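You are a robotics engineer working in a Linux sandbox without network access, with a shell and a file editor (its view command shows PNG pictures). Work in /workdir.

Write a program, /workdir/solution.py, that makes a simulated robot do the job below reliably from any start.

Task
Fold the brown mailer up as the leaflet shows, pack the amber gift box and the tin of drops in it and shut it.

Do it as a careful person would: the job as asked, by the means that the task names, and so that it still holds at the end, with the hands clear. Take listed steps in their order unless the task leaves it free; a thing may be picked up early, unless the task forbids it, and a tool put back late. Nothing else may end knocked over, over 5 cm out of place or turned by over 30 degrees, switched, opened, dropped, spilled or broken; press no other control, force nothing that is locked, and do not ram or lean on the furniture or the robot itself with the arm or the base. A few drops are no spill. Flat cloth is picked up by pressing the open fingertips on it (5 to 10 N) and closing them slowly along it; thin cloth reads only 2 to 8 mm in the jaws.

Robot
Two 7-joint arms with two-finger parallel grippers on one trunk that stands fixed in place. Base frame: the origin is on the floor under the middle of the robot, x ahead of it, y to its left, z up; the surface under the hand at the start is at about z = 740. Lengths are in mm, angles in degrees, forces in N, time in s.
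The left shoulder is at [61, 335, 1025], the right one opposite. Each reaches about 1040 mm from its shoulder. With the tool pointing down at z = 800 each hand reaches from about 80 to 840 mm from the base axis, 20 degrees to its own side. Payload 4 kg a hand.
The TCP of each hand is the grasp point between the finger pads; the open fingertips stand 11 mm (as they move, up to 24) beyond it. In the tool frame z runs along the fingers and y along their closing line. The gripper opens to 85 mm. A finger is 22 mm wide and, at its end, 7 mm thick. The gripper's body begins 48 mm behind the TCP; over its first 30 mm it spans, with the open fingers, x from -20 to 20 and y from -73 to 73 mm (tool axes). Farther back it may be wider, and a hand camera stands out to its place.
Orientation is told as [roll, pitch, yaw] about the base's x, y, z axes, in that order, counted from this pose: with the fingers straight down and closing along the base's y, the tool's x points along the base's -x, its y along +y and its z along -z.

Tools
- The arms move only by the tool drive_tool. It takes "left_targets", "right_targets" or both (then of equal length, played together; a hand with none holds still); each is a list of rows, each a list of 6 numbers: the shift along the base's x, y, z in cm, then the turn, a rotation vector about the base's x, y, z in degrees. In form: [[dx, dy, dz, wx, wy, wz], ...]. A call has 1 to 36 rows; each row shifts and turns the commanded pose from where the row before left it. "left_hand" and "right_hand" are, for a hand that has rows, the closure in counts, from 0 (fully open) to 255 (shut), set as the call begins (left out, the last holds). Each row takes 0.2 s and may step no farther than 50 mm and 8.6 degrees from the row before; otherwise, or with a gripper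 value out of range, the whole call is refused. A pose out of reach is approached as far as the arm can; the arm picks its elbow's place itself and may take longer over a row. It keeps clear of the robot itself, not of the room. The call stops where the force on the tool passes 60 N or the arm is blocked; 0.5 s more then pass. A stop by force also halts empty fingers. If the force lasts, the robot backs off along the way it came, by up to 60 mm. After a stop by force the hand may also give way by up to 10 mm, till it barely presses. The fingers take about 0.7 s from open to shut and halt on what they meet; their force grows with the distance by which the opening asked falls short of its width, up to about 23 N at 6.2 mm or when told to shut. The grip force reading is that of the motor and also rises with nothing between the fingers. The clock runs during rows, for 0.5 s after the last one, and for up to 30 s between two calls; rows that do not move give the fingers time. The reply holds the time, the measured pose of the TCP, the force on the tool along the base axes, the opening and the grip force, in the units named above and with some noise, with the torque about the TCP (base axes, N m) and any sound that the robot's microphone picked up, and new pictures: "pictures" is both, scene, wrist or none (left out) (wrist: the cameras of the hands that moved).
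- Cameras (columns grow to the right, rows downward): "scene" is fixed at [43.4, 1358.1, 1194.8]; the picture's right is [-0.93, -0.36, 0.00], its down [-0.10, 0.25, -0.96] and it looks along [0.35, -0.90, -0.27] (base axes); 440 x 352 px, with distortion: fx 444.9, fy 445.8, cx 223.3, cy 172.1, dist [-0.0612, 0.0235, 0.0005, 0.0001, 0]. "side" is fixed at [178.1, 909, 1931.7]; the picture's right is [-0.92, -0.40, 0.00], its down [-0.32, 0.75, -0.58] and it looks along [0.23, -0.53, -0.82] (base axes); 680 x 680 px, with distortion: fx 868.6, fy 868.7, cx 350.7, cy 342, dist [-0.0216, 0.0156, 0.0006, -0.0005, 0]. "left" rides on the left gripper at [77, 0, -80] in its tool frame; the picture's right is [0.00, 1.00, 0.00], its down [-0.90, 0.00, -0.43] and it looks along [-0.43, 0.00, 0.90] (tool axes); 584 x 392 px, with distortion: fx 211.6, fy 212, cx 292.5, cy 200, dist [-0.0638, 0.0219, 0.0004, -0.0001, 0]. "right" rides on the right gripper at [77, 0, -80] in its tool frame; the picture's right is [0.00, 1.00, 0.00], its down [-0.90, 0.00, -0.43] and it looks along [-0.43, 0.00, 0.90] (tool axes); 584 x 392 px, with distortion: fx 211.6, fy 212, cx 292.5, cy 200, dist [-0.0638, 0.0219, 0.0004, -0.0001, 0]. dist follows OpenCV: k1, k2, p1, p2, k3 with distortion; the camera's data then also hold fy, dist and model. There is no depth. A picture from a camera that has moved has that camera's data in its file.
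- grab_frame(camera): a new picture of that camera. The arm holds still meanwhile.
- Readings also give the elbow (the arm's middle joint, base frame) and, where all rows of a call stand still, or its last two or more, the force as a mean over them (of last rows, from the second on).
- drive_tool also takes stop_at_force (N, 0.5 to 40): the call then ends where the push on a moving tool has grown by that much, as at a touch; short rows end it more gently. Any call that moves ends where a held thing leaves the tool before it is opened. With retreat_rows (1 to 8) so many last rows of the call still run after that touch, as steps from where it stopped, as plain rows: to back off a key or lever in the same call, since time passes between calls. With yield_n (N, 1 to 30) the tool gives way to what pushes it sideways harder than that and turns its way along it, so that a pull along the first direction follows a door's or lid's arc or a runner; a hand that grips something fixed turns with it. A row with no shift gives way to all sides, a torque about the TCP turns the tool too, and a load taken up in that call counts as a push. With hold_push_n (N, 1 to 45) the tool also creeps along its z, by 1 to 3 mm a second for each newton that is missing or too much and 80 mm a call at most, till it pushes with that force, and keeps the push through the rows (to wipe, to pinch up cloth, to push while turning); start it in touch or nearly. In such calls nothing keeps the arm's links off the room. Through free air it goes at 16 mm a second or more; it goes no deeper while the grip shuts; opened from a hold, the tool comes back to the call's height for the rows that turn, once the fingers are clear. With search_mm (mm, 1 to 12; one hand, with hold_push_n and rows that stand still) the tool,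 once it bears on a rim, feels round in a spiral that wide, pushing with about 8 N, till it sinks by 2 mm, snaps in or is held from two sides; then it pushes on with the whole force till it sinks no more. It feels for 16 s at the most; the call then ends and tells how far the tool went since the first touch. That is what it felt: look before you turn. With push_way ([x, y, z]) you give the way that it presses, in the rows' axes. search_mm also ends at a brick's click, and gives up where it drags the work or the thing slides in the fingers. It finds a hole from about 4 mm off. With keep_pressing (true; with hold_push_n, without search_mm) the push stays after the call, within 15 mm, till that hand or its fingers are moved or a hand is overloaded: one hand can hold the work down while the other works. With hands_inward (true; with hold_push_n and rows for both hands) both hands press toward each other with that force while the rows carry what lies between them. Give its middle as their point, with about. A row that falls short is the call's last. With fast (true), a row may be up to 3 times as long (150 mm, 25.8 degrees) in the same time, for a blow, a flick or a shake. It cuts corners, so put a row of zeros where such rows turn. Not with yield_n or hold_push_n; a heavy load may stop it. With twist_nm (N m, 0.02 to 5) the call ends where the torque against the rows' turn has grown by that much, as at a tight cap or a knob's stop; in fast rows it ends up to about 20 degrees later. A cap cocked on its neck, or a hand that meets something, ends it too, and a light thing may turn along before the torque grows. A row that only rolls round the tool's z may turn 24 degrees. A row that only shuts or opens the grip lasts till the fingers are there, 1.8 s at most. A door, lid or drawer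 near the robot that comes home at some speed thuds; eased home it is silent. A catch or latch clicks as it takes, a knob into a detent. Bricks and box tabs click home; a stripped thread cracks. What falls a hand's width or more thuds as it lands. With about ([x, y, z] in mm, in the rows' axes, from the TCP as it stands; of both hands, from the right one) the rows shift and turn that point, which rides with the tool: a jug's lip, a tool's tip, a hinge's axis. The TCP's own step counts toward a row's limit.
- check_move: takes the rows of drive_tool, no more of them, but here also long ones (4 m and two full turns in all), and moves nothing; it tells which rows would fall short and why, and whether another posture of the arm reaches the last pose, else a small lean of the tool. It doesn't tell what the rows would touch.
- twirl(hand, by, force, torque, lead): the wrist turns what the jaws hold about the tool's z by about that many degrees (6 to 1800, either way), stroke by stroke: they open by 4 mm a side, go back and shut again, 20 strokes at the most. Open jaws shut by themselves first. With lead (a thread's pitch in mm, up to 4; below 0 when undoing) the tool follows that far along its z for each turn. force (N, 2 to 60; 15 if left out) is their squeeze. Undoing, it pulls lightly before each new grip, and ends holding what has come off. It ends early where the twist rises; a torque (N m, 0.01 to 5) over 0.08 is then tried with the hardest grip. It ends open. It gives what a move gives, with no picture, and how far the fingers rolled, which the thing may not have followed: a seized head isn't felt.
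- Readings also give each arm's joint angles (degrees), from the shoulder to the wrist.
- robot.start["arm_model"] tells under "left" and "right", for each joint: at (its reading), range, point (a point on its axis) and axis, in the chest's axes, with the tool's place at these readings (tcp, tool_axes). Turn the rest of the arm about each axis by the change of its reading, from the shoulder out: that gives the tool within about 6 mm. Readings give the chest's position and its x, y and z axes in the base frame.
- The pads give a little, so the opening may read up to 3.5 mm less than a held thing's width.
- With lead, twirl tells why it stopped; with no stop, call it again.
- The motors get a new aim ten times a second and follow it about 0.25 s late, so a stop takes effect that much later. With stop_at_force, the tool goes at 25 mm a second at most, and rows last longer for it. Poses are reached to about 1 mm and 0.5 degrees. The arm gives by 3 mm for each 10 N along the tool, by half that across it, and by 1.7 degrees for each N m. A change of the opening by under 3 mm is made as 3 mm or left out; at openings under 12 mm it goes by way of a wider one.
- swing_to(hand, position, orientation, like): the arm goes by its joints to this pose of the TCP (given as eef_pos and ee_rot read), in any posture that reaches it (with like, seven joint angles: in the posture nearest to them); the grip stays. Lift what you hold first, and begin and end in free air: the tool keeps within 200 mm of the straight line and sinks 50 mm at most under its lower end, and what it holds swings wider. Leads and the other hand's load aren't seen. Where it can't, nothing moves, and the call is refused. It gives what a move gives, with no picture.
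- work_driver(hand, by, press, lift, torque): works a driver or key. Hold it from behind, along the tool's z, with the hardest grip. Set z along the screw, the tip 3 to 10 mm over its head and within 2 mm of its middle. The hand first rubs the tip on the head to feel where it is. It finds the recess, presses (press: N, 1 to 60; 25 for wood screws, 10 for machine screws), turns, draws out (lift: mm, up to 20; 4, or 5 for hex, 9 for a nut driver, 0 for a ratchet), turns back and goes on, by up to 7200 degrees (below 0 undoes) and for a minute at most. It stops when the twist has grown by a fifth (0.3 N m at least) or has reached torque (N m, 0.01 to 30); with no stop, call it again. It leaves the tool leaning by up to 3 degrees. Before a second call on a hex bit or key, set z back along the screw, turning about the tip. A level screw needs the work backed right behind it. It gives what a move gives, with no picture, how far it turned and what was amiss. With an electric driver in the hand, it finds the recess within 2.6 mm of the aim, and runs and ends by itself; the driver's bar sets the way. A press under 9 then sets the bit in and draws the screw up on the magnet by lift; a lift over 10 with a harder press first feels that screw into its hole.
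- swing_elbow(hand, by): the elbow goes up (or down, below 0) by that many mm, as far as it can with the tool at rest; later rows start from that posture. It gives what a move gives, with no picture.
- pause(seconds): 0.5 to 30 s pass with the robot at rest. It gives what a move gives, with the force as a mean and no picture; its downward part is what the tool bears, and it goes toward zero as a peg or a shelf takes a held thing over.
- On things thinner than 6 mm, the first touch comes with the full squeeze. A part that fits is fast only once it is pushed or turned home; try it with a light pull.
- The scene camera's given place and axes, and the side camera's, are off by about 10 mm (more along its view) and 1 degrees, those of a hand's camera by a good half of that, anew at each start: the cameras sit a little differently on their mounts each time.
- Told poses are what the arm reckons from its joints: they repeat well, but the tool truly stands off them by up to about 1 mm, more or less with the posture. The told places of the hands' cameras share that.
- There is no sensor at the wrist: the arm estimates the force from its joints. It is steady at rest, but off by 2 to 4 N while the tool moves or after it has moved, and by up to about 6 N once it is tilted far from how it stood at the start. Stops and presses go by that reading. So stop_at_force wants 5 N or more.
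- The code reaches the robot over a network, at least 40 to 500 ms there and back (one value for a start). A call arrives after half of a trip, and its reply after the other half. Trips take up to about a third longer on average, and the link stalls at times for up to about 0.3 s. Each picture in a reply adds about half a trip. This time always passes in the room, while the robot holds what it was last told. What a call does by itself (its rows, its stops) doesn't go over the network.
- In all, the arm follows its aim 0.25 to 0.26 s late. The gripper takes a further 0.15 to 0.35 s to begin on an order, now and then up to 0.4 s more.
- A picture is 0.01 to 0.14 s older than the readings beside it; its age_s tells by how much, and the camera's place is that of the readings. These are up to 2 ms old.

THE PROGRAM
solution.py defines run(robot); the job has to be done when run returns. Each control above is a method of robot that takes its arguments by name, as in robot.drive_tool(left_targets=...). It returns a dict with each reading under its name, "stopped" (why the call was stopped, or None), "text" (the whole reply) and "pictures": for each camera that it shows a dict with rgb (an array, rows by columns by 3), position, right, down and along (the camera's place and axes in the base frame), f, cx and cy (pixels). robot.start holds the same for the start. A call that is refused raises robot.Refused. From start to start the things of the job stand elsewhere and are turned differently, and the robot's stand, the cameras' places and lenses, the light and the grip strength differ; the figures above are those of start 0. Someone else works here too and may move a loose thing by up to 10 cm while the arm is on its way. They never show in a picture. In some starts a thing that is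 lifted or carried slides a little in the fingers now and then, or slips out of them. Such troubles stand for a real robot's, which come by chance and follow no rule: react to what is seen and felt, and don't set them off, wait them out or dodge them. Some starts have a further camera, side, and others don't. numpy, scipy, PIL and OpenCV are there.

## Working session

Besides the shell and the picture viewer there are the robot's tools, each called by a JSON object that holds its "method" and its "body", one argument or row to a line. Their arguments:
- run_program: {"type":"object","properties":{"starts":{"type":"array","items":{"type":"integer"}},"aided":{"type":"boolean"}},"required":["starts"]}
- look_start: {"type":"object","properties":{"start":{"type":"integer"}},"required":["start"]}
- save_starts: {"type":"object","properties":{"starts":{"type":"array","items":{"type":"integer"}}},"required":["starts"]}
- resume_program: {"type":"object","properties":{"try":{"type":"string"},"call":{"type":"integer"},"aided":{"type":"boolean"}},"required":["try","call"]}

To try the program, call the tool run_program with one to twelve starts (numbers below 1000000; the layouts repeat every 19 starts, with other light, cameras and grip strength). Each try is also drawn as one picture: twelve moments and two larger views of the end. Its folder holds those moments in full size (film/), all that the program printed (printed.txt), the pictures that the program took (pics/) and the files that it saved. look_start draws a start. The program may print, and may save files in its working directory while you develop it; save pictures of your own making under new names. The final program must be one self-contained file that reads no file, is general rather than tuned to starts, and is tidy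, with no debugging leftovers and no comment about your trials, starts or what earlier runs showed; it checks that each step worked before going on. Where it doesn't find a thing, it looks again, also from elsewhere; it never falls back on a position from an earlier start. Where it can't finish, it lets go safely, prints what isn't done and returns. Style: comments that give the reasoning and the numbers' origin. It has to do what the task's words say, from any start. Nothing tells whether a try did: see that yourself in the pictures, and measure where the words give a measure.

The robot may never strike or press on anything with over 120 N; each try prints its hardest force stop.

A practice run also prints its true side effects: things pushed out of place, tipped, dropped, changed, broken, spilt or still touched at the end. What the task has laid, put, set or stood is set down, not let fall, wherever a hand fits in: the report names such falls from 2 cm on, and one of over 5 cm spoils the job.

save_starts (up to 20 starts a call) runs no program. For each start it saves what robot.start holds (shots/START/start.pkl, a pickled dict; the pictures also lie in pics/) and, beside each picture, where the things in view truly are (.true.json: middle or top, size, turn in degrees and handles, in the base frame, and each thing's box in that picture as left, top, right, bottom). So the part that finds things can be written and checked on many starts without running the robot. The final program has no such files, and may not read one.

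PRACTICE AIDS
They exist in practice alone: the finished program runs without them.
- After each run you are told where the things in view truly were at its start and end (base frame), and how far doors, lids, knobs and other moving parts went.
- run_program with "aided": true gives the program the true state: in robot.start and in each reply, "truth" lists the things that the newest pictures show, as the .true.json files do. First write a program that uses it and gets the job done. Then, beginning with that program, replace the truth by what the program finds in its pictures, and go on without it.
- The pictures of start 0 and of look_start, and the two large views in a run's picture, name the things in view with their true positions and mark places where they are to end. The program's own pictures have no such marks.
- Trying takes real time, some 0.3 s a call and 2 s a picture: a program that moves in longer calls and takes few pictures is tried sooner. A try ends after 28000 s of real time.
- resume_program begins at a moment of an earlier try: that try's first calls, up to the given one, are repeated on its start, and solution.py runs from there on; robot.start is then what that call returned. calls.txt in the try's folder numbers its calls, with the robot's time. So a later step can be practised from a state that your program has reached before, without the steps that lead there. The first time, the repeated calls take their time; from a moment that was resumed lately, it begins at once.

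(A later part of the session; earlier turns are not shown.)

```bash
cd /workdir; sed -n 900,1400p fin/prog.py
```

```text
                        half = (27, 27) if item.is_round else np.abs(rot(0, 0, turn)[:2, :2]) @ (25, 37.5)
                        if abs(a) + half[0] < 92 and v - half[1] > -48:
                            return self.look()
                        slide(a, v)
                        continue
                    self.look()
                # From here on it may be inside, even if it slips on the way.
                self.packed.add(item)
                carry_in()
            except Failed as trouble:
                print('packing the %s: %s' % (item.name, trouble))
                self.let_go()
                self.look()
        raise Failed('packing the %s did not work' % item.name)

    # ---- bringing the mailer square

    def route(self, x):
        """Places of the mailer on its way to x in the lane, square to the robot. While it turns, it is
        kept off the leaflet's stand and, as far as that allows, within 35 mm of the table's edge."""
        m, route = self.mailer, []
        change = vec(x - m.x, self.lane - m.y, wrap(-m.turn))
        # About 20 mm a row; a degree moves the pressing fingers by 3.7 mm.
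        for part in span(0, 1, 20 / max(20, np.linalg.norm(change[:2]), 3.7 * abs(change[2]))):
            place = m.moved(*vec(m.x, m.y, m.turn) + part * change)
            xs = place.rims()[0][:, 0]
            place.x += min(max(0, self.room.near - 35 - xs.min()), self.room.far - 15 - xs.max())
            route.append(place)
        return route

    def drag(self, x):
        """Slide the mailer by two shut hands pressed on flat panels, by up to 65 degrees at a time."""
        m, arms, room = self.mailer, self.arms, self.room
        route = [m] + [place for place in self.route(x) if abs(place.turn - m.turn) < 65]
        spots = [(-212, 0), (212, 0)]
        if m.fold['back'] < 3:
            spots += [(-135, -95), (135, -95), (-125, 205), (125, 205), (0, 290), (0, -95)]
        tracks = [np.array([place.at(RIGHT, u, v, 0) for place in route]) for u, v in spots]

        def merit(left, right):
            """The hands should stay well apart, over the table, within reach and off the windbreak."""
            both = np.vstack([left, right])
            reach = np.linalg.norm(np.vstack([left - SHOULDER[LEFT], right - SHOULDER[RIGHT]])[:, :2], axis=1)
            excess = (reach.max() - 690, 270 - reach.min(), room.near + 30 - both[:, 0].min(), room.right + 200 - both[:, 1].min())
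            return (left - right)[:, 1].min() - 4 * np.maximum(excess, 0).sum()

        tracks = dict(zip(NAME, max(((p, q) for p in tracks for q in tracks), key=lambda pair: merit(*pair))))

        def over(h, point, z):
            return leaning(point + (0, 0, z + SHUT_TIP[2]), -h * 50, 0)

        arms.move({h: [over(h, tracks[h][0], 130), over(h, tracks[h][0], 50)] for h in NAME}, {LEFT: SHUT, RIGHT: SHUT}, fast=True)
        arms.move({h: [over(h, tracks[h][0], 12)] for h in NAME})
        # 5 mm below the card's face gives about 8 N. The card lags the fingers by about 10 mm.
        arms.move({h: [over(h, tracks[h][0], -2)] for h in NAME}, step=8)
        ends = {h: track[-1] + 10 * unit(track[-1] - track[-2]) for h, track in tracks.items()}
        arms.move({h: [over(h, point, -2) for point in (*tracks[h][1:], ends[h])] for h in NAME})
        arms.move({h: [over(h, ends[h], 40)] for h in NAME})
        self.mailer = route[-1]

    def square_up(self, x, slack=16):
        """Have the mailer square in the lane, within slack of x, and the items out of the way."""
        def done():
            m, goal = self.mailer, self.route(x)[-1]
            return np.hypot(m.x - goal.x, m.y - goal.y) < slack and abs(m.turn) < slack / 4

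        self.make_room([self.mailer] + self.route(x))
        self.until('bringing the mailer square', done, lambda: self.drag(x), tries=8)

    def lay_square(self):
        # Flat, the blank reaches 326 mm behind its middle, and a vertical hand about 700 mm out.
        self.square_up(min(425, self.room.far - 350))

    def stand_ready(self, slack=16):
        # With the lid up, the hands need 240 mm behind the middle, and room in front of it.
        self.square_up(min(510, self.room.far - 240), slack)

    # ---- back and front walls

    def lid_gap(self):
        """How high the lid stands over the table where a finger, 14 mm high, is to go under it."""
        return 215 * sin(min(90, self.mailer.fold['back'])) + 148 * sin(self.mailer.fold['lid'])

    def lift_lid(self):
        """No finger gets under flat card. But one pushed sideways against the wing's edge takes it up
        by friction, and the bent creases then leave the lid standing off the table."""
        arms = self.arms

        def at_edge(fold, bite, z=-6):
            r = 180 - 0.95 * bite
            return self.pose(LEFT, 132 - 0.32 * bite, HALF_WIDTH + r * cos(fold), r * sin(fold) + z, spin=19, tip=(11, 0, 24))

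        # The stroke as (fold, bite). The arm yields to a bite by about 1 mm a newton, and rises by a
        # third of that, hence the low aim. Flat card meets only the very tip and may slip off early,
        # but even then the lid's crease is kinked and the next stroke takes the edge higher up.
        stroke = (4, 12), (10, 14), (15, 16), (20, 17), (26, 14), (32, 12), (38, 11), (30, 9), (22, 5), (16, 0)
        self.hold_down(RIGHT, -10, 0, 12, 30, meanwhile={LEFT: [at_edge(0, -7, 60)]})
        for extra in (0, 0, 2, -2, 4, 0, -4):
            if self.lid_gap() > 27:
                return
            arms.move({LEFT: [at_edge(0, -7, 30)]}, {LEFT: SHUT})
            arms.move({LEFT: [at_edge(0, -7, -2.5)]}, step=15)
            arms.move({LEFT: [at_edge(0, 12 + extra)]})
            arms.move({LEFT: [at_edge(fold, bite + extra) for fold, bite in stroke]
                       + [at_edge(14, -10), self.pose(LEFT, 190, 230, 90, spin=19), self.pose(LEFT, 200, 120, 170, spin=19)]})
            self.glance(LEFT, 'back')
        if self.lid_gap() <= 27:
            raise Failed('the lid did not come off the table')

    def before_lid(self, h, a, fold, r, out, back):
        """Shut fingers on the inner face of the raised lid, r from the back wall's crease."""
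        v, z = HALF_WIDTH + r * cos(fold) - HALF_BOARD * sin(fold), HALF_BOARD * (1 + cos(fold)) + r * sin(fold)
        return self.pose(h, a, v, z, out, back, tip=(-11, 0, 24))

    def fold_back_wall(self):
        """Raise the lid with the back wall, then crease the wall to about 150. After that it stays
        wherever it is left between 72 and 92."""
        arms = self.arms

        def under_lid(fold, a=66, r=215):
            # The hand leans far outward, so that it passes under the lid from the side; at first the
            # card lies on the flank of its fingers, 30 mm over their lowest corner.
            off = HALF_BOARD + 11 * sin(fold) + (30 if fold < 90 else -5.4) * cos(fold)
            return self.pose(LEFT, a, HALF_WIDTH + r * cos(fold) + off * sin(fold),
                             max(6, HALF_BOARD + r * sin(fold) - off * cos(fold)), 50 - 0.6 * max(0, fold - 90))

        def on_wall(fold, r):
            return self.behind_wall(LEFT, 40, 1, fold, r, 10, 12)

        def before_wing(fold, a=112):
            return self.before_lid(LEFT, a, fold, 160, 45, 0)

        self.lay_square()
        self.lift_lid()
        self.travel(LEFT, 240, 220, 130, SHUT)
        arms.swing(LEFT, self.pose(LEFT, 200, 260, 110, 50, spin=20), 60)
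        arms.move({LEFT: [self.pose(LEFT, 125, 285, 50, 50), under_lid(0, 110)]})
        arms.move({LEFT: [under_lid(0)]}, step=15)
        arms.move({LEFT: [under_lid(f) for f in (*span(0, 80), *span(80, 20, 13))]})
        # The crease is broken now, so the right hand can hold from the side flap, out of the lid's way.
        arms.rise(RIGHT, 50)
        self.hold_down(RIGHT, 205, 0, 14, 35, high=45)
        arms.move({LEFT: [under_lid(f) for f in span(20, 143)]})
        # Pushed further, the lid's own crease would give: push on the wall itself, and give its
        # crease time to set.
        arms.move({LEFT: [on_wall(138, 190), on_wall(133, 100)] + [on_wall(f, 55) for f in (130, 140, 150, 160)]})
        arms.wait(7)
        arms.move({LEFT: [on_wall(145, 55), on_wall(130, 55), on_wall(133, 100), on_wall(138, 190), under_lid(135)]
                   + [under_lid(f) for f in span(135, 76, 12)] + [under_lid(74, 200)]})
        # Leave it leaning back. Pushed from upright, the loose mailer would slide away instead of rocking.
        arms.move({LEFT: [before_wing(114, 210)] + [before_wing(f) for f in (114, *span(114, 74), 95)]
                   + [before_wing(95, 210), self.pose(LEFT, 260, 60, 170, 15, spin=20)]})
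        arms.rise(RIGHT, 60)
        self.mailer.fold.update({'back': 74, 'lid': 8, ('back ear', LEFT): -17, ('back ear', RIGHT): -17})

    def fold_front_wall(self):
        """Pushing the raised lid back rocks the mailer on its back crease and lifts the front wall's
        edge for the left fingers. They crease it to about 145, which leaves it near 85."""
        arms = self.arms

        def on_lid_face(fold):
            return self.before_lid(RIGHT, 45, fold, 175, 15, min(-10, 60 - fold))

        def on_wall(fold):
            out, back = np.interp(fold, [32, 80], [5, 20]), np.interp(fold, [32, 80], [-33, -15])
            a = np.interp(fold, [32, 70], [20, 42])
            if fold > 100:
                return self.behind_wall(LEFT, a, -1, fold, 54, out, back)
            return self.behind_wall(LEFT, a, -1, fold, 68.6, out, back, overlap=np.interp(fold, [32, 60, 100], [22, 19, 14]))

        def before_wall(fold, distance):
            return shifted(on_wall(fold), self.mailer.way(LEFT, 0, -distance, 0))

        self.stand_ready()
        self.holder = RIGHT
        arms.move({RIGHT: [self.pose(RIGHT, 200, -20, 200, 10, spin=10)], LEFT: [self.pose(LEFT, 120, -90, 170, 0, -10, 10)]},
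                  {LEFT: SHUT, RIGHT: SHUT}, fast=True)
        arms.swing(RIGHT, self.pose(RIGHT, 150, -20, 190, 15, -15), 35)
        arms.swing(LEFT, raised(before_wall(32, 30), 90), 40)
        if self.mailer.fold['front'] < 30:
            arms.move({RIGHT: [on_lid_face(f) for f in span(116, 52)]})
            # Rocking slides the mailer back by about 12 mm.
            self.mailer = self.mailer.moved(*self.mailer.at(RIGHT, 0, 12, 0)[:2], self.mailer.turn)
            arms.move({LEFT: [before_wall(32, 42), on_wall(32)]})
            arms.move({RIGHT: [on_lid_face(f) for f in span(56, 100)]})
            self.hold_down(RIGHT, -8, 18, 25, 35)
        else:
            self.hold_down(RIGHT, -8, 18, 25, 35)
            arms.move({LEFT: [before_wall(32, 30), on_wall(32)]})
        arms.move({LEFT: [on_wall(f) for f in span(32, 156)]})
        arms.wait(6)
        arms.move({LEFT: [on_wall(f) for f in span(156, 72, 14)] + [raised(before_wall(72, 15), 70)]})
        arms.rise(RIGHT, 80)
        self.mailer.fold.update({'front': 84, ('front ear', LEFT): -9, ('front ear', RIGHT): -9})

    # ---- ears and side walls

    def fold_ears(self, h):
        """Sweep each ear that still stands out round to 170; it springs back to nearly 90."""
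        arms, outward = self.arms, self.mailer.way(h, 60, 0, 0)
        self.travel(-h, 110, -10, 170, SHUT)
        arms.swing(-h, self.pose(-h, 100, -10, 130, 15), 25)
        self.hold_down(-h, 35, -5, 15, 30)
        for side, ear, wall, swivel in ((1, 'back ear', 76, 0), (-1, 'front ear', 82, 20)):
            if self.mailer.fold[ear, h] >= 65:
                continue
            # The walls rest a little open while their ears are pushed.
            up_wall, out_of_wall = vec(0, side * cos(wall), sin(wall)), vec(0, side * sin(wall), -cos(wall))

            def on_ear(fold):
                along = cos(fold) * vec(1, 0, 0) - sin(fold) * out_of_wall
                normal = sin(fold) * vec(1, 0, 0) + cos(fold) * out_of_wall
                point = (vec(EAR_CREASE, side * HALF_WIDTH, HALF_BOARD) + np.interp(fold, [90, 150], [24, 17]) * up_wall
                         + 46 * along + HALF_BOARD * normal)
                if side < 0:
                    lean = np.interp(fold, [0, 90, 170], [15, 28, 15]), np.interp(fold, [0, 120], [0, 3]), 15
                else:   # far outward, to pass under the lid's wing
                    lean = np.interp(fold, [60, 150], [52, 40]), np.interp(fold, [0, 130], [12, -10])
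                return self.pose(h, *point, *lean, normal=normal)

            start = shifted(on_ear(0), self.mailer.way(h, 0, side * 40, 0))
            self.travel(h, 250, 0, 160, SHUT)
            arms.swing(h, self.pose(h, 250, 0, 160, *((15, 0, 15) if side < 0 else (45, 10))), swivel)
            arms.move({h: [shifted(raised(start, 50), outward), start]})
            arms.move({h: [on_ear(f) for f in (*span(-20, 172, 18), *span(172, 60, 28))] + [shifted(raised(on_ear(60), 50), outward)]})
            self.mailer.fold[ear, h] = 87
        arms.rise(-h, 80)

    def fold_side(self, h):
        """Raise the outer wall, roll the inner wall over the ears, and click its tabs into their slots."""
        arms, m, g = self.arms, self.mailer, -h
        outward, across = m.way(h, 1, 0, 0), m.way(RIGHT, 1, 0, 0)
        front = 86 if self.latched else 82

        def at_flap(fold, out, spin, v):
            """The flank of the shut fingers on the free edge of the unbent flap, their tip 14 mm under it."""
            return self.pose(h, HALF_LENGTH + SIDE_FLAP * cos(fold) + HALF_BOARD * sin(fold), v,
                             HALF_BOARD * (1 - cos(fold)) + SIDE_FLAP * sin(fold), out, 0, spin, tip=(0, h * 7 * cos(spin), 10))

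        def under_flap(fold):
            return at_flap(fold, 45 - 0.3 * fold, 180, -42)

        def behind_flap(fold):
            return at_flap(fold, 15 * (88 - fold) / 52, 0, -8)

        def on_front(rock=0, fold=front, z=37.5):
            pose = turned(self.pose(g, 72, -HALF_WIDTH, z, 6, 0, 90), m.at(g, 0, -HALF_WIDTH, HALF_BOARD), (90 - fold) * across)
            return turned(pose, m.at(g, 0, HALF_WIDTH, 0), -rock * across)

        def inner_finger(a, z, width):
            return self.pose(h, a, -8, z, tip=(0, h * width / 2, tip_reach(width)))

        ready = shifted(under_flap(9.5), 35 * outward)
        self.holder = g
        self.travel(h, 270, -42, 190, SHUT)
        arms.swing(h, raised(ready, 90), 0)
        self.travel(g, 110, -80, 170, 45)
        arms.swing(g, on_front(z=131), 30)
        arms.move({g: [on_front(z=80), on_front()]}, step=25)
        self.pinch(g, 'front wall')
        # Rocked back by 18 degrees, the flap's front corner is 35 mm off the table.
        arms.move({g: [on_front(rock) for rock in (6, 12, 18)]})
        arms.move({h: [ready, under_flap(9.5)]})
        arms.move({g: [on_front(12), on_front(6), raised(on_front(), -8)]})
        arms.move({h: [under_flap(f) for f in span(10, 88)]})
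        # Front and back walls must stand square, or their ears are too high for the wall top to pass.
        arms.move({g: [raised(on_front(fold=f), -6) for f in span(front, 89)]})
        clear = self.pose(h, 280, -10, 170, 35, 0, 180)
        arms.move({h: [under_flap(f) for f in span(88, 36, 13)] + [clear]})
        if not self.latched:
            def behind_lid(fold, a=88):
                return self.behind_wall(h, a, 1, fold, 160, 45, 10, 180)

            arms.move({h: [behind_lid(58, 220), behind_lid(58)] + [behind_lid(f) for f in span(58, 90.5)]})
            arms.move({h: [behind_lid(70), behind_lid(70, 220), clear]})
            m.fold.update(front=88, back=88)
        # The flap rests near 45 now. With the camera to the front the hand clears the wing.
        arms.swing(h, raised(shifted(behind_flap(36), 25 * outward), 90), 30)
        arms.move({h: [shifted(behind_flap(36), 10 * outward)] + [behind_flap(f) for f in span(36, 88)]})
        arms.move({h: [inner_finger(118, 116, 46)]})
        arms.set_jaws(h, 46)
        # The inner finger bends the inner wall over and down, round the wall top 70 mm up, while the
        # outer one comes to stand against the outer wall (a = 110.5).
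        for a, z in ((99, 112), (83, 103), (72, 85), (65, 70), (65, 54), (65, 42)):
            arms.move({h: [inner_finger(a, z, 46)]}, step=15)
        # The tabs scrape over the base, so the jaws must squeeze low down, right next to them.
        arms.move({h: [inner_finger(76.5, 35, 34)] * 3}, {h: 34})
        arms.move({h: [inner_finger(76.5, 10, 34)]}, step=10)
        arms.move({h: [inner_finger(88.5, 10, 22)] * 4}, {h: 22})
        arms.clicks = 0
        arms.move({h: [inner_finger(98.5, 10, 12)] * 5}, {h: SHUT})
        if not 7 < arms.opening(h) < 12:
            raise Failed('the jaws read %.1f mm on the three layers' % arms.opening(h))
        arms.set_jaws(h, 36)
        arms.move({h: [self.pose(h, 105, -8, 90)]})
        arms.set_jaws(h, SHUT)
        # About 20 N on the wall top drives the two tabs down into their slots.
        for _ in range(3):
            arms.move({h: [self.pose(h, 105, -8, z) for z in (72, 58, 58, 58)]}, step=7)
            arms.move({h: [self.pose(h, 105, -8, 90)]})
            if arms.clicks >= 2:
                break
        else:
            raise Failed('the tabs did not click')
        arms.move({g: [raised(arms.aim[g], 6)] * 3}, {g: 25})
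        arms.move({h: [raised(arms.aim[h], 60)], g: [raised(arms.aim[g], 100)]})
        self.latched.add(h)
        m.fold.update({(name, h): 90 for name in ('outer', 'top', 'inner', 'front ear', 'back ear')}, front=89, back=89)

    # ---- the lid

    def hold_front(self, g, push=5):
        """Pinch the front wall near hand g's end, leaning outward to leave the other hand room, and
        push it down by that many mm (2.5 N each)."""
        pose = turned(self.pose(g, 60, -HALF_WIDTH, 49, 38, 0, 90), self.mailer.at(g, 0, -HALF_WIDTH, HALF_BOARD),
                      self.mailer.way(RIGHT, 3, 0, 0))
        self.holder = g
        self.travel(g, 200, -66, 230, 30)
        self.arms.swing(g, drawn_back(pose, 90), 22)
        self.arms.move({g: [drawn_back(pose, 40), pose]}, step=25)
        self.pinch(g, 'front wall')
        self.arms.move({g: [raised(pose, -push)]})

    def free_front(self, g, push=5):
        self.arms.move({g: [raised(self.arms.aim[g], push)] * 3}, {g: 25})
        self.arms.move({g: [drawn_back(self.arms.aim[g], 90)]})
        self.arms.sync(g)

    def place_tray(self):
        """Folding the tuck takes a level hand in front of the lid: it needs the tray 525 mm out."""
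        x = min(520, self.room.far - 150)

        def slide():
            m = self.mailer
            self.hold_front(RIGHT, 0)
            pose = turned(self.arms.aim[RIGHT], m.at(RIGHT, 0, 0, 0), (0, 0, -m.turn))
            self.arms.move({RIGHT: [shifted(pose, (x - m.x, self.lane - m.y, 0))]}, step=15)
            self.mailer = m.moved(x, self.lane, 0)
            self.free_front(RIGHT, 0)

        def done():
            return abs(self.mailer.x - x) < 18 and abs(self.mailer.y - self.lane) < 25 and abs(self.mailer.turn) < 5

        self.until('placing the tray', done, slide)

    def fold_wing(self, h):
        """Pinch the wing and crease it to about 145; held there, it stays within 5 degrees of square
        and so goes in past the side wall on its own."""
        arms, begin = self.arms, max(0, self.mailer.fold['wing', h])
        crease, flat = self.mailer.at(h, *on_lid(WING_CREASE, 0)), self.pose(h, *on_lid(WING_CREASE + 27, 72), 45, 0, 90)

        def on_wing(fold, away=0):
            return turned(drawn_back(flat, away), crease, (0, 0, -h * fold))

        self.hold_front(-h)
        self.travel(h, 230, 0, 230, 50)
        arms.swing(h, on_wing(0, 90), 27)
        arms.move({h: [on_wing(f, 90) for f in span(0, begin)] + [on_wing(begin)]})
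        self.pinch(h, 'wing')
        arms.move({h: [on_wing(f) for f in span(begin, 156)]})
        arms.wait(8)
        arms.move({h: [on_wing(f) for f in span(156, 90)]})
        arms.move({h: [on_wing(90)] * 2 + [on_wing(90, 70)]}, {h: 22})
        self.mailer.fold.update({('wing', h): 86, 'lid': 0})
        self.free_front(-h)

    def crease_tuck(self):
        """Pinch the tuck from above and turn it to about 95, the lid leaning back to spare the wrist.
        It rests near 55, where a finger from above can push it on."""
        arms, m = self.arms, self.mailer
        across = m.way(RIGHT, 1, 0, 0)

        def on_tuck(fold, lid, r=32):
            pose = turned(self.pose(RIGHT, *on_lid(60, LID_WIDTH + r), spin=90), m.at(RIGHT, *on_lid(0, LID_WIDTH)), fold * across)
            return turned(pose, m.at(RIGHT, *on_lid(0, 0)), lid * across)

        self.travel(RIGHT, 170, 0, 300, 75)
        arms.swing(RIGHT, on_tuck(0, 2, 100), 45)
        arms.move({RIGHT: [on_tuck(0, 2)]})
        self.pinch(RIGHT, 'tuck flap')
        arms.move({RIGHT: [on_tuck(100 * part, 2 - 14 * part) for part in span(0, 1, 0.09)]})
        arms.wait(5)
        arms.move({RIGHT: [on_tuck(85, -8), on_tuck(70, -4), on_tuck(55, 0)]})
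        arms.move({RIGHT: [on_tuck(55, 0)] * 2 + [on_tuck(55, 0, 85)]}, {RIGHT: 30})
        m.fold['tuck'] = 54

    def on_shutting_lid(self, closing, height=0):
        return raised(self.pose(LEFT, *on_lid(25, 62, -HALF_BOARD, closing), 20, 15, 150, normal=(0, 0, 1)), height)

    def shut_lid(self):
        """Hold lid and tuck as a V between the right fingers and bring them down until the tuck is
        behind the front wall; the left hand then takes over. The tuck goes to 130 and no further:
        that is enough to clear the wall, and leaves it the spring that holds the lid shut."""
        arms, m = self.arms, self.mailer
        across = m.way(RIGHT, 1, 0, 0)

        def astride(fold, width, closing=0, tilt=0):
            """The front finger on the tuck, 42 mm from its crease, the other one behind the lid."""
            point = on_lid(15, LID_WIDTH + 42 * cos(fold) + HALF_BOARD * sin(fold), 42 * sin(fold) - HALF_BOARD * cos(fold))
            pose = shifted(self.pose(RIGHT, *point, spin=90, tip=(0, 0, tip_reach(width))),
                           m.way(RIGHT, 0, width / 2 + np.interp(fold, [80, 110], [5, 0]), 0))
            return turned(turned(pose, m.at(RIGHT, *point), -tilt * across), m.at(RIGHT, *on_lid(0, 0)), closing * across)

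        if m.fold['lid'] < 70:
            self.hold_front(LEFT)
            if m.fold['tuck'] < 35:
                self.crease_tuck()
            else:
                self.travel(RIGHT, 170, 0, 300, 60)
                arms.swing(RIGHT, raised(astride(45, 60), 70), 45)
            arms.move({RIGHT: [raised(astride(45, 60), 35)]}, {RIGHT: 60})
            arms.move({RIGHT: [astride(f, 60, np.interp(f, [45, 85, 120], [0, 3, -2])) for f in span(30, 120, 15)]})
            arms.move({RIGHT: [astride(131, 36)] * 3}, {RIGHT: 36})
            self.free_front(LEFT)
            arms.move({LEFT: [self.pose(LEFT, 220, -20, 190, 25, 0, 60)]})
            arms.move({RIGHT: [raised(astride(131, 36, c, 25 * c / 70), -3) for c in span(0, 70, 6)]})
            arms.move({LEFT: [self.on_shutting_lid(70, 70), self.on_shutting_lid(70, 10)]}, {LEFT: SHUT})
            arms.move({LEFT: [self.on_shutting_lid(71)]})
            # The right fingers leave over the top of the front wall.
            held = arms.aim[RIGHT]
            arms.move({RIGHT: [shifted(drawn_back(held, away), m.way(RIGHT, 0, -forward, 0))
                               for away, forward in ((0, 0), (20, 0), (45, 12), (90, 20))]}, {RIGHT: 46}, step=10)
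        else:
            self.travel(LEFT, 120, 0, 200, SHUT)
            arms.swing(LEFT, self.on_shutting_lid(71, 70), 20)
        arms.move({LEFT: [self.on_shutting_lid(c) for c in span(71, 90, 3)] + [self.on_shutting_lid(90, -6)]})
        arms.move({RIGHT: [self.pose(RIGHT, 160, -70, 190, 12, -10, 60)]}, fast=True)
        # Held shut, the lid's own crease sets and pushes back less.
        arms.wait(10)
        arms.move({LEFT: [raised(arms.aim[LEFT], 60)]}, step=10)
        m.fold.update({'lid': 91, 'tuck': 89, 'back': 90, ('wing', LEFT): 89, ('wing', RIGHT): 89})

    def is_shut(self):
        """Seen from low behind, the lid's front edge stands out over the front wall if it is ajar."""
        if self.mailer.fold['lid'] < 70:
            return False
        self.arms.move({LEFT: [self.pose(LEFT, 110, -10, 130, 0, 10, 170)]}, {LEFT: OPEN}, fast=True)
        seen = self.glance(LEFT, 'lid')
        self.arms.rise(LEFT, 80)
        return seen and self.mailer.fold['lid'] > 86

    # ---- all of it

    def steps(self):
        """The job in the leaflet's order, as (what, action)."""
        def front_and_back():
            self.fold_until('folding the back wall', 'back', 62, self.fold_back_wall)
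            self.fold_until('folding the front wall', 'front', 70, self.fold_front_wall)

        def ears():
            for h in NAME:
                self.stand_ready(28)
                pair = [('back ear', h), ('front ear', h)]
                self.until('folding the %s ears' % NAME[h], lambda: min(self.mailer.fold[ear] for ear in pair) >= 65,
                           lambda: self.fold_ears(h), *pair)

        def sides():
            for h in NAME:
                self.make_room([self.mailer])
                self.until('folding the %s side' % NAME[h], lambda: h in self.latched, lambda: self.fold_side(h))
            self.place_tray()

        def wings():
            for h in NAME:
                self.fold_until('folding the %s wing' % NAME[h], ('wing', h), 72, lambda: self.fold_wing(h))

        return [('finding the blank', self.survey), ('laying it square', self.lay_square),
                ('front and back walls', front_and_back), ('ears', ears), ('side walls', sides),
                ('packing the gift box', lambda: self.pack(GIFT_BOX)), ('packing the tin', lambda: self.pack(TIN)),
                ('wings', wings),
                ('shutting the lid', lambda: self.until('shutting the lid', self.is_shut, self.shut_lid, 'lid', 'tuck'))]


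def run(robot):
    job = Job(robot)
    steps = job.steps()
    for number, (what, action) in enumerate(steps):
        try:
            action()
        except (Failed, robot.Refused) as trouble:
            job.let_go()
            print('Stopped: %s. Not done: %s.' % (trouble, '; '.join(name for name, _ in steps[number:])))
            return
    print('The mailer is folded, packed and shut.')
```

```bash
cd /workdir; cat mkd; echo ------; cat sm; echo ------; cat sim/ks.py; echo ------; cat sim/kw.py; echo -----; cat sim/kt.py; ls runs | tail -30
```

```text
#!/usr/bin/env python3
# mkd crutch [upto [run step]]
import sys,base64,re,glob
a=sys.argv[1:]; res=None
if len(a)>2:
    d=glob.glob('/workdir/runs/'+a[2])[0]; n=int(re.search(r'=== step %s .* call (\d+)'%a[3],open(d+'/log.txt').read()).group(1))
    res=(int(a[3]),base64.b64encode(open(d+'/step%s.pkl'%a[3],'rb').read()).decode(),n); print('resume at call',n)
s=open('/workdir/fin/prog.py').read()+'\nCRUTCH=%s; UPTO=%s; RESUME=%r\n'%(a[0],a[1] if len(a)>1 else 99,res)+open('/workdir/fin/dbg.py').read()
compile(s,'s','exec'); open('/workdir/solution.py','w').write(s)
------
#!/bin/bash
# sm glob from-step [to-step]: what changed
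for d in /workdir/runs/$1; do echo "== $d"; sed -n "/=== step ${2:-0}/,/=== step ${3:-99}/p" $d/log.txt | grep -E "SEE|=[-0-9]|@|PRINT|STOP|REFUSED|reach|===|HEARD|INSIDE|Error|[LR][4-9][0-9] " | sed 's/cpu.*//; s/ w[-0-9.]*\/[-0-9.]*//; s/   SEE True/  /' | cut -c1-140; done
------
"""per-stage feasibility"""
from kt import *
import collections
def rig(x,y,turn,wall):
    r,j,_,_=walk(5,wall,900,200,0); j.mailer=Mailer(x,y,turn); j.room=P.Room(); j.arms.windbreak=wall; j.lane=y
    for h in NAME:
        q=leaning((x,y-h*200,1000),-h*20,0); j.arms.swing(h,q,10)
    r.msgs=[]; return r,j
def wings(j,h): j.mailer.fold['wing',h]=0; j.fold_wing(h)
Job.lay_square=Job.stand_ready=lambda *a:None
ST={'back':lambda j:j.fold_back_wall(),'front':lambda j:j.fold_front_wall(),'earL':lambda j:j.fold_ears(LEFT),'earR':lambda j:j.fold_ears(RIGHT),
 'sideL':lambda j:j.fold_side(LEFT),'sideR':lambda j:(j.latched.add(LEFT),j.fold_side(RIGHT)),'wingL':lambda j:wings(j,LEFT),'wingR':lambda j:wings(j,RIGHT),
 'shut':lambda j:(j.shut_lid(),j.is_shut())}
def ev(st,x,y,turn,wall,look=False):
    r,j=rig(x,y,turn,wall); r.verbose=look; ST[st](j)
    if look: j.look()
    return r.msgs
def code(msgs):
    t=' '.join(msgs); o=''
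    f=[int(v) for v in re.findall(r'FAR(\d+)',t)]; w=[int(v) for v in re.findall(r'wall (-?\d+)',t)]; a=[int(v) for v in re.findall(r'arms (-?\d+)',t)]
    if f: o+='F%d'%min(99,max(f))
    js=set(re.findall(r'([lr]) j(\d)=',t)); o+=''.join(a_+b for a_,b in sorted(js))
    if w: o+='w%d'%min(w)
    if a: o+='a%d'%min(a)
    if 'inward' in t: o+='i'
    return o or '.'
if __name__=='__main__':
    if sys.argv[1]=='map':
        wall=int(sys.argv[2]); turn=int(sys.argv[3])
        for st in sys.argv[4:] or ST:
            print(st)
            for x in {'back':(370,410,440),'wingL':(490,525,560),'wingR':(490,525,560),'shut':(490,525,560)}.get(st,(470,500,530)):
                print('  ',x,*['%d:%-13s'%(y,code(ev(st,x,y,turn,wall))) for y in(-40,0,50,100,150,190)])
    else:
        for st in sys.argv[4:]: print('==',st); ev(st,*map(int,sys.argv[1:4]),-525,look=True)
------
from kt import *
def chk(s,t0):
    a=s.arm['right']
    if a.sw and a.ymin<-450: print('%-60s y%4.0f sw%3.0f..%3.0f'%('<'.join('%s:%d'%(f.function,f.lineno) for f in inspect.stack(0)[2:9] if f.filename.endswith('prog.py') and f.function not in('move','until','<lambda>'))[:60],a.ymin,a.sw[0],a.sw[-1]),np.round(s.cmd['right'][0]),np.round(a.P[3]),np.round(a.P[5]))
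    n=s.notes(); s.calls+=1
R.chk=chk
for n in map(int,sys.argv[1:]):
    near,far,wall=ROOMS[str(n)]; print('==',n); walk(n,-530,far,near)
-----
"""kinematic walk through the final program"""
import sys,os,pickle,json,glob,inspect; sys.path[:0]=['/workdir/sim','/workdir/fin']
import numpy as np, rep
from scipy.spatial.transform import Rotation as Rot
import prog as P
from prog import *
class R(rep.Robot):
    verbose=False
    def where(s):
        return '<'.join('%s:%d'%(f.function,f.lineno) for f in inspect.stack(0)[2:7] if f.filename.endswith('prog.py') and f.function not in('move','swing','set_jaws','until','<lambda>'))[:70]
    def chk(s,t0):
        if s.verbose:
            t=['%s sw%4.0f..%4.0f %-14s y%4.0f'%(h[0],a.sw[0],a.sw[-1],a.worst[1] if a.worst[0]<25 else '',a.ymin) for h,a in s.arm.items() if a.sw]
            if t and any(a.sw and (a.worst[0]<10 or a.ymin<-440 or min(a.sw)<-15) for a in s.arm.values()) or s.agap<25: print('%-36s'%s.where()[:36],' | '.join(t),'gap%d'%s.agap if s.agap<40 else '')
        n=s.notes(); s.calls+=1
        if n: s.msgs.append('%s %s'%(s.where(),n))
    def drive_tool(s,**k):
        t0=s.d.time; o=super().drive_tool(**k); s.d.time+=.8; s.chk(t0); return o
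    def swing_to(s,hand,position,orientation,like):
        a=s.arm[hand]; Rm=rep.rpy(*orientation); q0=a.q.copy(); like=np.array(like)
        a.set(like,np.array(position),Rm); a.note(np.array(position)); s.cmd[hand]=s.aim[hand]=(np.array(position),Rm); s.agap=min(s.agap,rep.armgap(*s.arm.values()))
        s.d.time+=1+np.degrees(np.abs(a.q-q0).max())/45; s.chk(0); return s.reply(None)
    def pause(s,seconds): s.d.time+=seconds; return s.reply(None)
    def grab_frame(s,camera): return s.reply(None)
def walk(n,wall=None,far=None,near=None,upto=99):
    T={}
    for f in glob.glob('/workdir/shots/%d/pics/*.true.json'%n):
        j=json.load(open(f)); 
        for t in (j if isinstance(j,list) else j['things']): T[t['name']]=t
    st=pickle.load(open('/workdir/shots/%d/start.pkl'%n,'rb'))
    r=R(); r.kin=True; r.msgs=[]; r.calls=0; r.wall=wall
    for h in('left','right'):
        p=np.array(st[h+'_eef_pos']); Rm=rep.rpy(*st[h+'_ee_rot']); r.cmd[h]=r.aim[h]=(p,Rm); r.arm[h].set(st[h+'_joint angles'],p,Rm); r.arm[h].reset()
    r.start=r.reply(None); t=T['brown mailer']; true=Mailer(*t['centre'][:2],wrap(t['yaw']+90))
    room=object.__new__(Room); room.near,room.far,room.right,room.left=near,far,wall,wall+1290
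    P.search=lambda v,m,*a:true; P.fit=lambda v,m,*a,**k:(m,1); P.Room=lambda *a:room
    class J(Job):
        def take_views(s,p): return []
        def grab_view(s,p): return []
        def locate(s,v,doubtful=()):
            if 'back' in doubtful and s.mailer.fold['back']==0: s.mailer.fold['back']=8
            return True
        def spot(s,item,views,near=None):
            t=T[item.name]; s.places.setdefault(item,vec(*t['centre'][:2],t['yaw'])); return True
        def inside(s,item): return vec(*item.place,0)
        def pinch(s,h,w): s.arms.set_jaws(h,SHUT,4)
        def check_held(s,i): pass
    class A(Arms):
        def opening(s,h): return 9
        def note(s,r): s.reply=r; s.clicks+=2
    P.Arms=A; j=J(r); ts=[]
    for what,act in j.steps()[:upto]:
        try: act()
        except Failed as e: r.msgs.append('FAILED %s: %s'%(what,e)); break
        ts.append(int(r.d.time))
    return r,j,ts,T
ROOMS=json.load(open('/workdir/sim/rooms.json')) if os.path.exists('/workdir/sim/rooms.json') else {}
if __name__=='__main__':
    for n in map(int,sys.argv[2:]):
        near,far,wall=ROOMS[str(n)]
        r,j,ts,T=walk(n,wall,far,near,int(sys.argv[1])); print('==',n,ROOMS[str(n)],ts,'calls',r.calls)
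        for m in r.msgs:
            if re.search('FAIL|FAR|arms|inward|wall [-0-6]|j[1-6]',m): print('  ',m)
022_start5
023_start24
023_start5
023_start6
024_start24
025_start24
026_start24
027_start24
028_start24
029_start24
030_start24
031_start19
031_start29
031_start30
031_start31
031_start37
032_start38
032_start40
032_start46
032_start49
032_start52
032_start53
033_start38
034_start38
035_start38
035_start52
035_start53
035_start63
036_start38
036_start53
```

```bash
cd /workdir; cat sim/f1.py; echo -----; ls fin sim; cat fin/dbg.py 2>/dev/null | head -150; cat ed.py
```

```text
from pt import *
Job.lay_square=Job.stand_ready=lambda *a:None
r,j=setup(425,45,0); j.fold_back_wall()
-----
fin:
__pycache__
dbg.py
old
ov.py
prog.py
prog032.py
sol032.py
tv1.py
tv2.py
x1.py

sim:
a1.py
arm.py
f1.py
h.py
ik.py
ks.py
kt.py
kw.py
l1.py
pt.py
rep.py
roll.py
rooms.json
t0.py
t1.py
t2.py
t3.py
t4.py
t5.py
t6.py


# =============================================================== development wrapper
import inspect, pickle, traceback, time as _time, base64 as _b64
_SH={'front wall':'F','back wall':'B','lid':'lid','tuck flap':'tuck','left front ear':'LFe','right front ear':'RFe','left back ear':'LBe','right back ear':'RBe','left outer wall':'Lo','left wall top':'Lt','left inner wall':'Li','right outer wall':'Ro','right wall top':'Rt','right inner wall':'Ri','left lid wing':'Lw','right lid wing':'Rw'}
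_KEY={'front':'front wall','back':'back wall','lid':'lid','tuck':'tuck flap'}
for _h in NAME:
    for _a,_b in(('front ear','front ear'),('back ear','back ear'),('outer','outer wall'),('top','wall top'),('inner','inner wall'),('wing','lid wing')): _KEY[_a,_h]=NAME[_h]+' '+_b
def log(*a):
    with open('log.txt','a') as f: f.write(' '.join(map(str,a))+'\n')
_print=print
def print(*a): log('PRINT',*a); _print(*a)
def _where():
    w=[f for f in inspect.stack(0)[2:9] if f.function not in('move','swing','set_jaws','until','<lambda>','wait','call','reach','rise','travel','press_down','pinch','take_views','glance','look')]
    return '%s:%d'%(w[0].function,w[0].lineno) if w else ''
class Spy:
    def __init__(s,r): s.r=r; s.start=r.start; s.Refused=r.Refused; s.n=0; s.T={}; s.shown={}; s.t=0; s.take(r.start); s.pos=None
    def take(s,o):
        s.t=o.get('time_s',s.t)
        for t in o.get('truth',[]): s.T[t['name']]=t
        s.now={t['name']:t for t in o.get('truth',[])}
    def angles(s): return {k:s.T['brown mailer '+n]['now'] for k,n in _KEY.items() if 'brown mailer '+n in s.T}
    def true(s):
        if 'brown mailer' not in s.T: return None
        t=s.T['brown mailer']; m=Mailer(*t['centre'][:2],wrap(t['yaw']+90)); m.fold.update(s.angles()); return m
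    def __getattr__(s,name):
        def call(**k):
            try: o=getattr(s.r,name)(**k)
            except s.Refused as e: log('  REFUSED',name,_where(),str(e)[:200]); raise
            s.n+=1; s.take(o); A={_SH[_KEY[k]]:v for k,v in s.angles().items()}
            a=' '.join('%s=%.0f'%(k,v) for k,v in A.items() if abs(v-s.shown.get(k,0))>2.5); s.shown.update({k:v for k,v in A.items() if abs(v-s.shown.get(k,0))>2.5})
            m=s.true(); p=''
            if m and (s.pos is None or np.abs(vec(m.x,m.y,m.turn*2)-s.pos).max()>2.5): s.pos=vec(m.x,m.y,m.turn*2); p='@%.0f,%.0f,%.0f'%(m.x,m.y,m.turn)
            x=[l[:200] for l in o.get('text','').split('\n') if 'reach' in l]+(['STOP '+o['stopped'][:150]] if o.get('stopped') else [])+(['HEARD '+str(o['heard'])] if 'heard' in o else [])
            f=' '.join('%s%.0f'%(NAME[h][0].upper(),np.linalg.norm(o[NAME[h]+'_contact_force'])) for h in NAME if np.linalg.norm(o.get(NAME[h]+'_contact_force',0))>9)
            log('%d [%.0f] %s%s'%(s.n,s.t,_where(),'' if name=='drive_tool' else '/'+name[:5]),p,a,f,'w%.1f/%.1f'%(o.get('left_grip_width',-1),o.get('right_grip_width',-1)),*x)
            if 'left_elbow' in o:
                with open('jl.txt','a') as f: _print(s.n,_where(),*[np.round(o[n+k]).astype(int).tolist() for n in NAME.values() for k in('_joint angles','_elbow','_eef_pos','_ee_rot')],sep='|',file=f)
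            return o
        return call
class DJob(Job):
    crutch=CRUTCH; pics={}
    def state(s): return dict(mailer=vars(s.mailer) if s.mailer else None,room=vars(s.room) if s.room else None,lane=s.lane,mounts=s.mounts,places={i.name:p for i,p in s.places.items()},packed=[i.name for i in s.packed],latched=s.latched,aim=s.arms.aim)
    def restore(s,d):
        I={i.name:i for i in(GIFT_BOX,TIN)}; s.mailer=Mailer(0,0); vars(s.mailer).update(d['mailer']); s.room=object.__new__(Room); vars(s.room).update(d['room'])
        s.lane,s.mounts,s.latched=d['lane'],d['mounts'],d['latched']; s.places={I[k]:v for k,v in d['places'].items()}; s.packed={I[k] for k in d['packed']}; s.arms.aim=d['aim']; s.arms.sync(*NAME)
    def take_views(s,pictures):
        pickle.dump(dict(pictures={k:dict(v) for k,v in pictures.items()},truth=s.robot.T,state=s.state(),where=_where()),open('v%03d.pkl'%s.robot.n,'wb')); return super().take_views(pictures)
    def locate(s,views,doubtful=()):
        t0=_time.process_time(); ok=super().locate(views,doubtful); t=s.robot.true(); m=s.mailer; dt=_time.process_time()-t0
        pickle.dump(doubtful,open('d%03d.pkl'%s.robot.n,'wb'))
        if t is None: log('   SEE',ok,'%.0f,%.0f,%.1f'%(m.x,m.y,m.turn),*['%s=%.0f'%(_SH[_KEY[k]],m.fold[k]) for k in doubtful],'cpu%.1f'%dt); return ok
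        e=wrap(vec(m.x-t.x,m.y-t.y,m.turn-t.turn)); fe={k:m.fold[k]-t.fold[k] for k in _KEY}
        log('   SEE',ok,np.round(e,1),*['%s%s=%.0f(%.0f)'%('?' if k in doubtful else '',_SH[_KEY[k]],m.fold[k],t.fold[k]) for k in _KEY if k in doubtful or abs(fe[k])>5],'cpu%.1f'%dt)
        if s.crutch and(not ok or np.abs(e[:2]).max()>6 or abs(e[2])>2.5 or any(abs(fe[k])>10 for k in doubtful)):
            log('   CRUTCH'); s.mailer=t; return True
        return ok
    def spot(s,item,views,near=None):
        t0=_time.process_time(); ok=super().spot(item,views,near); t=s.robot.T.get(item.name)
        log('   SPOT',item.name[:3],ok,np.round(s.places.get(item,0)),t and (t['centre'],t['yaw']),'cpu%.1f'%(_time.process_time()-t0)); return ok
    def inside(s,item):
        f=super().inside(item); t=s.robot.T.get(item.name); m=s.robot.true(); tr=None
        if t and m:
            u,v=rot(0,0,90-m.turn)[:2,:2]@(vec(*t['centre'][:2])-(m.x,m.y)); tr=vec(item.hand*u,v,t['yaw']-m.turn)
        log('   INSIDE',item.name[:3],None if f is None else np.round(f),None if tr is None else np.round(tr))
        if s.crutch and f is None and tr is not None and abs(tr[0])<100 and abs(tr[1])<60: log('   CRUTCH'); return tr
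        return f
def run(robot):
    job=DJob(Spy(robot)); steps=job.steps()
    if RESUME: job.restore(pickle.loads(_b64.b64decode(RESUME[1]))); job.robot.n=RESUME[2]
    for number,(what,action) in enumerate(steps):
        if RESUME and number<RESUME[0] or number>UPTO: continue
        log('=== step',number,what,'call',job.robot.n); pickle.dump(job.state(),open('step%d.pkl'%number,'wb'))
        try: action()
        except (Failed,robot.Refused) as trouble:
            job.let_go(); print('Stopped: %s.'%trouble); return
        except Exception: log(traceback.format_exc()); _print('EXCEPTION'); return
        if number==0: log('ROOM',vars(job.room),job.lane,[np.round(m,1) for m in job.mounts.values()],np.round([job.mailer.x,job.mailer.y,job.mailer.turn],1))
    print('done')
class Ed:
    def __init__(s,f='/workdir/fin/prog.py'): s.f=f; s.s=open(f).read()
    def __call__(s,a,b,n=1):
        assert s.s.count(a)==n,(s.s.count(a),a); s.s=s.s.replace(a,b)
    def between(s,a,b,new):
        assert s.s.count(a)==1,(s.s.count(a),a); i=s.s.index(a); j=s.s.index(b,i); s.s=s.s[:i]+new+s.s[j:]
    def __enter__(s): return s
    def __exit__(s,t,*a):
        if t is None: compile(s.s,s.f,'exec'); open(s.f,'w').write(s.s)
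```

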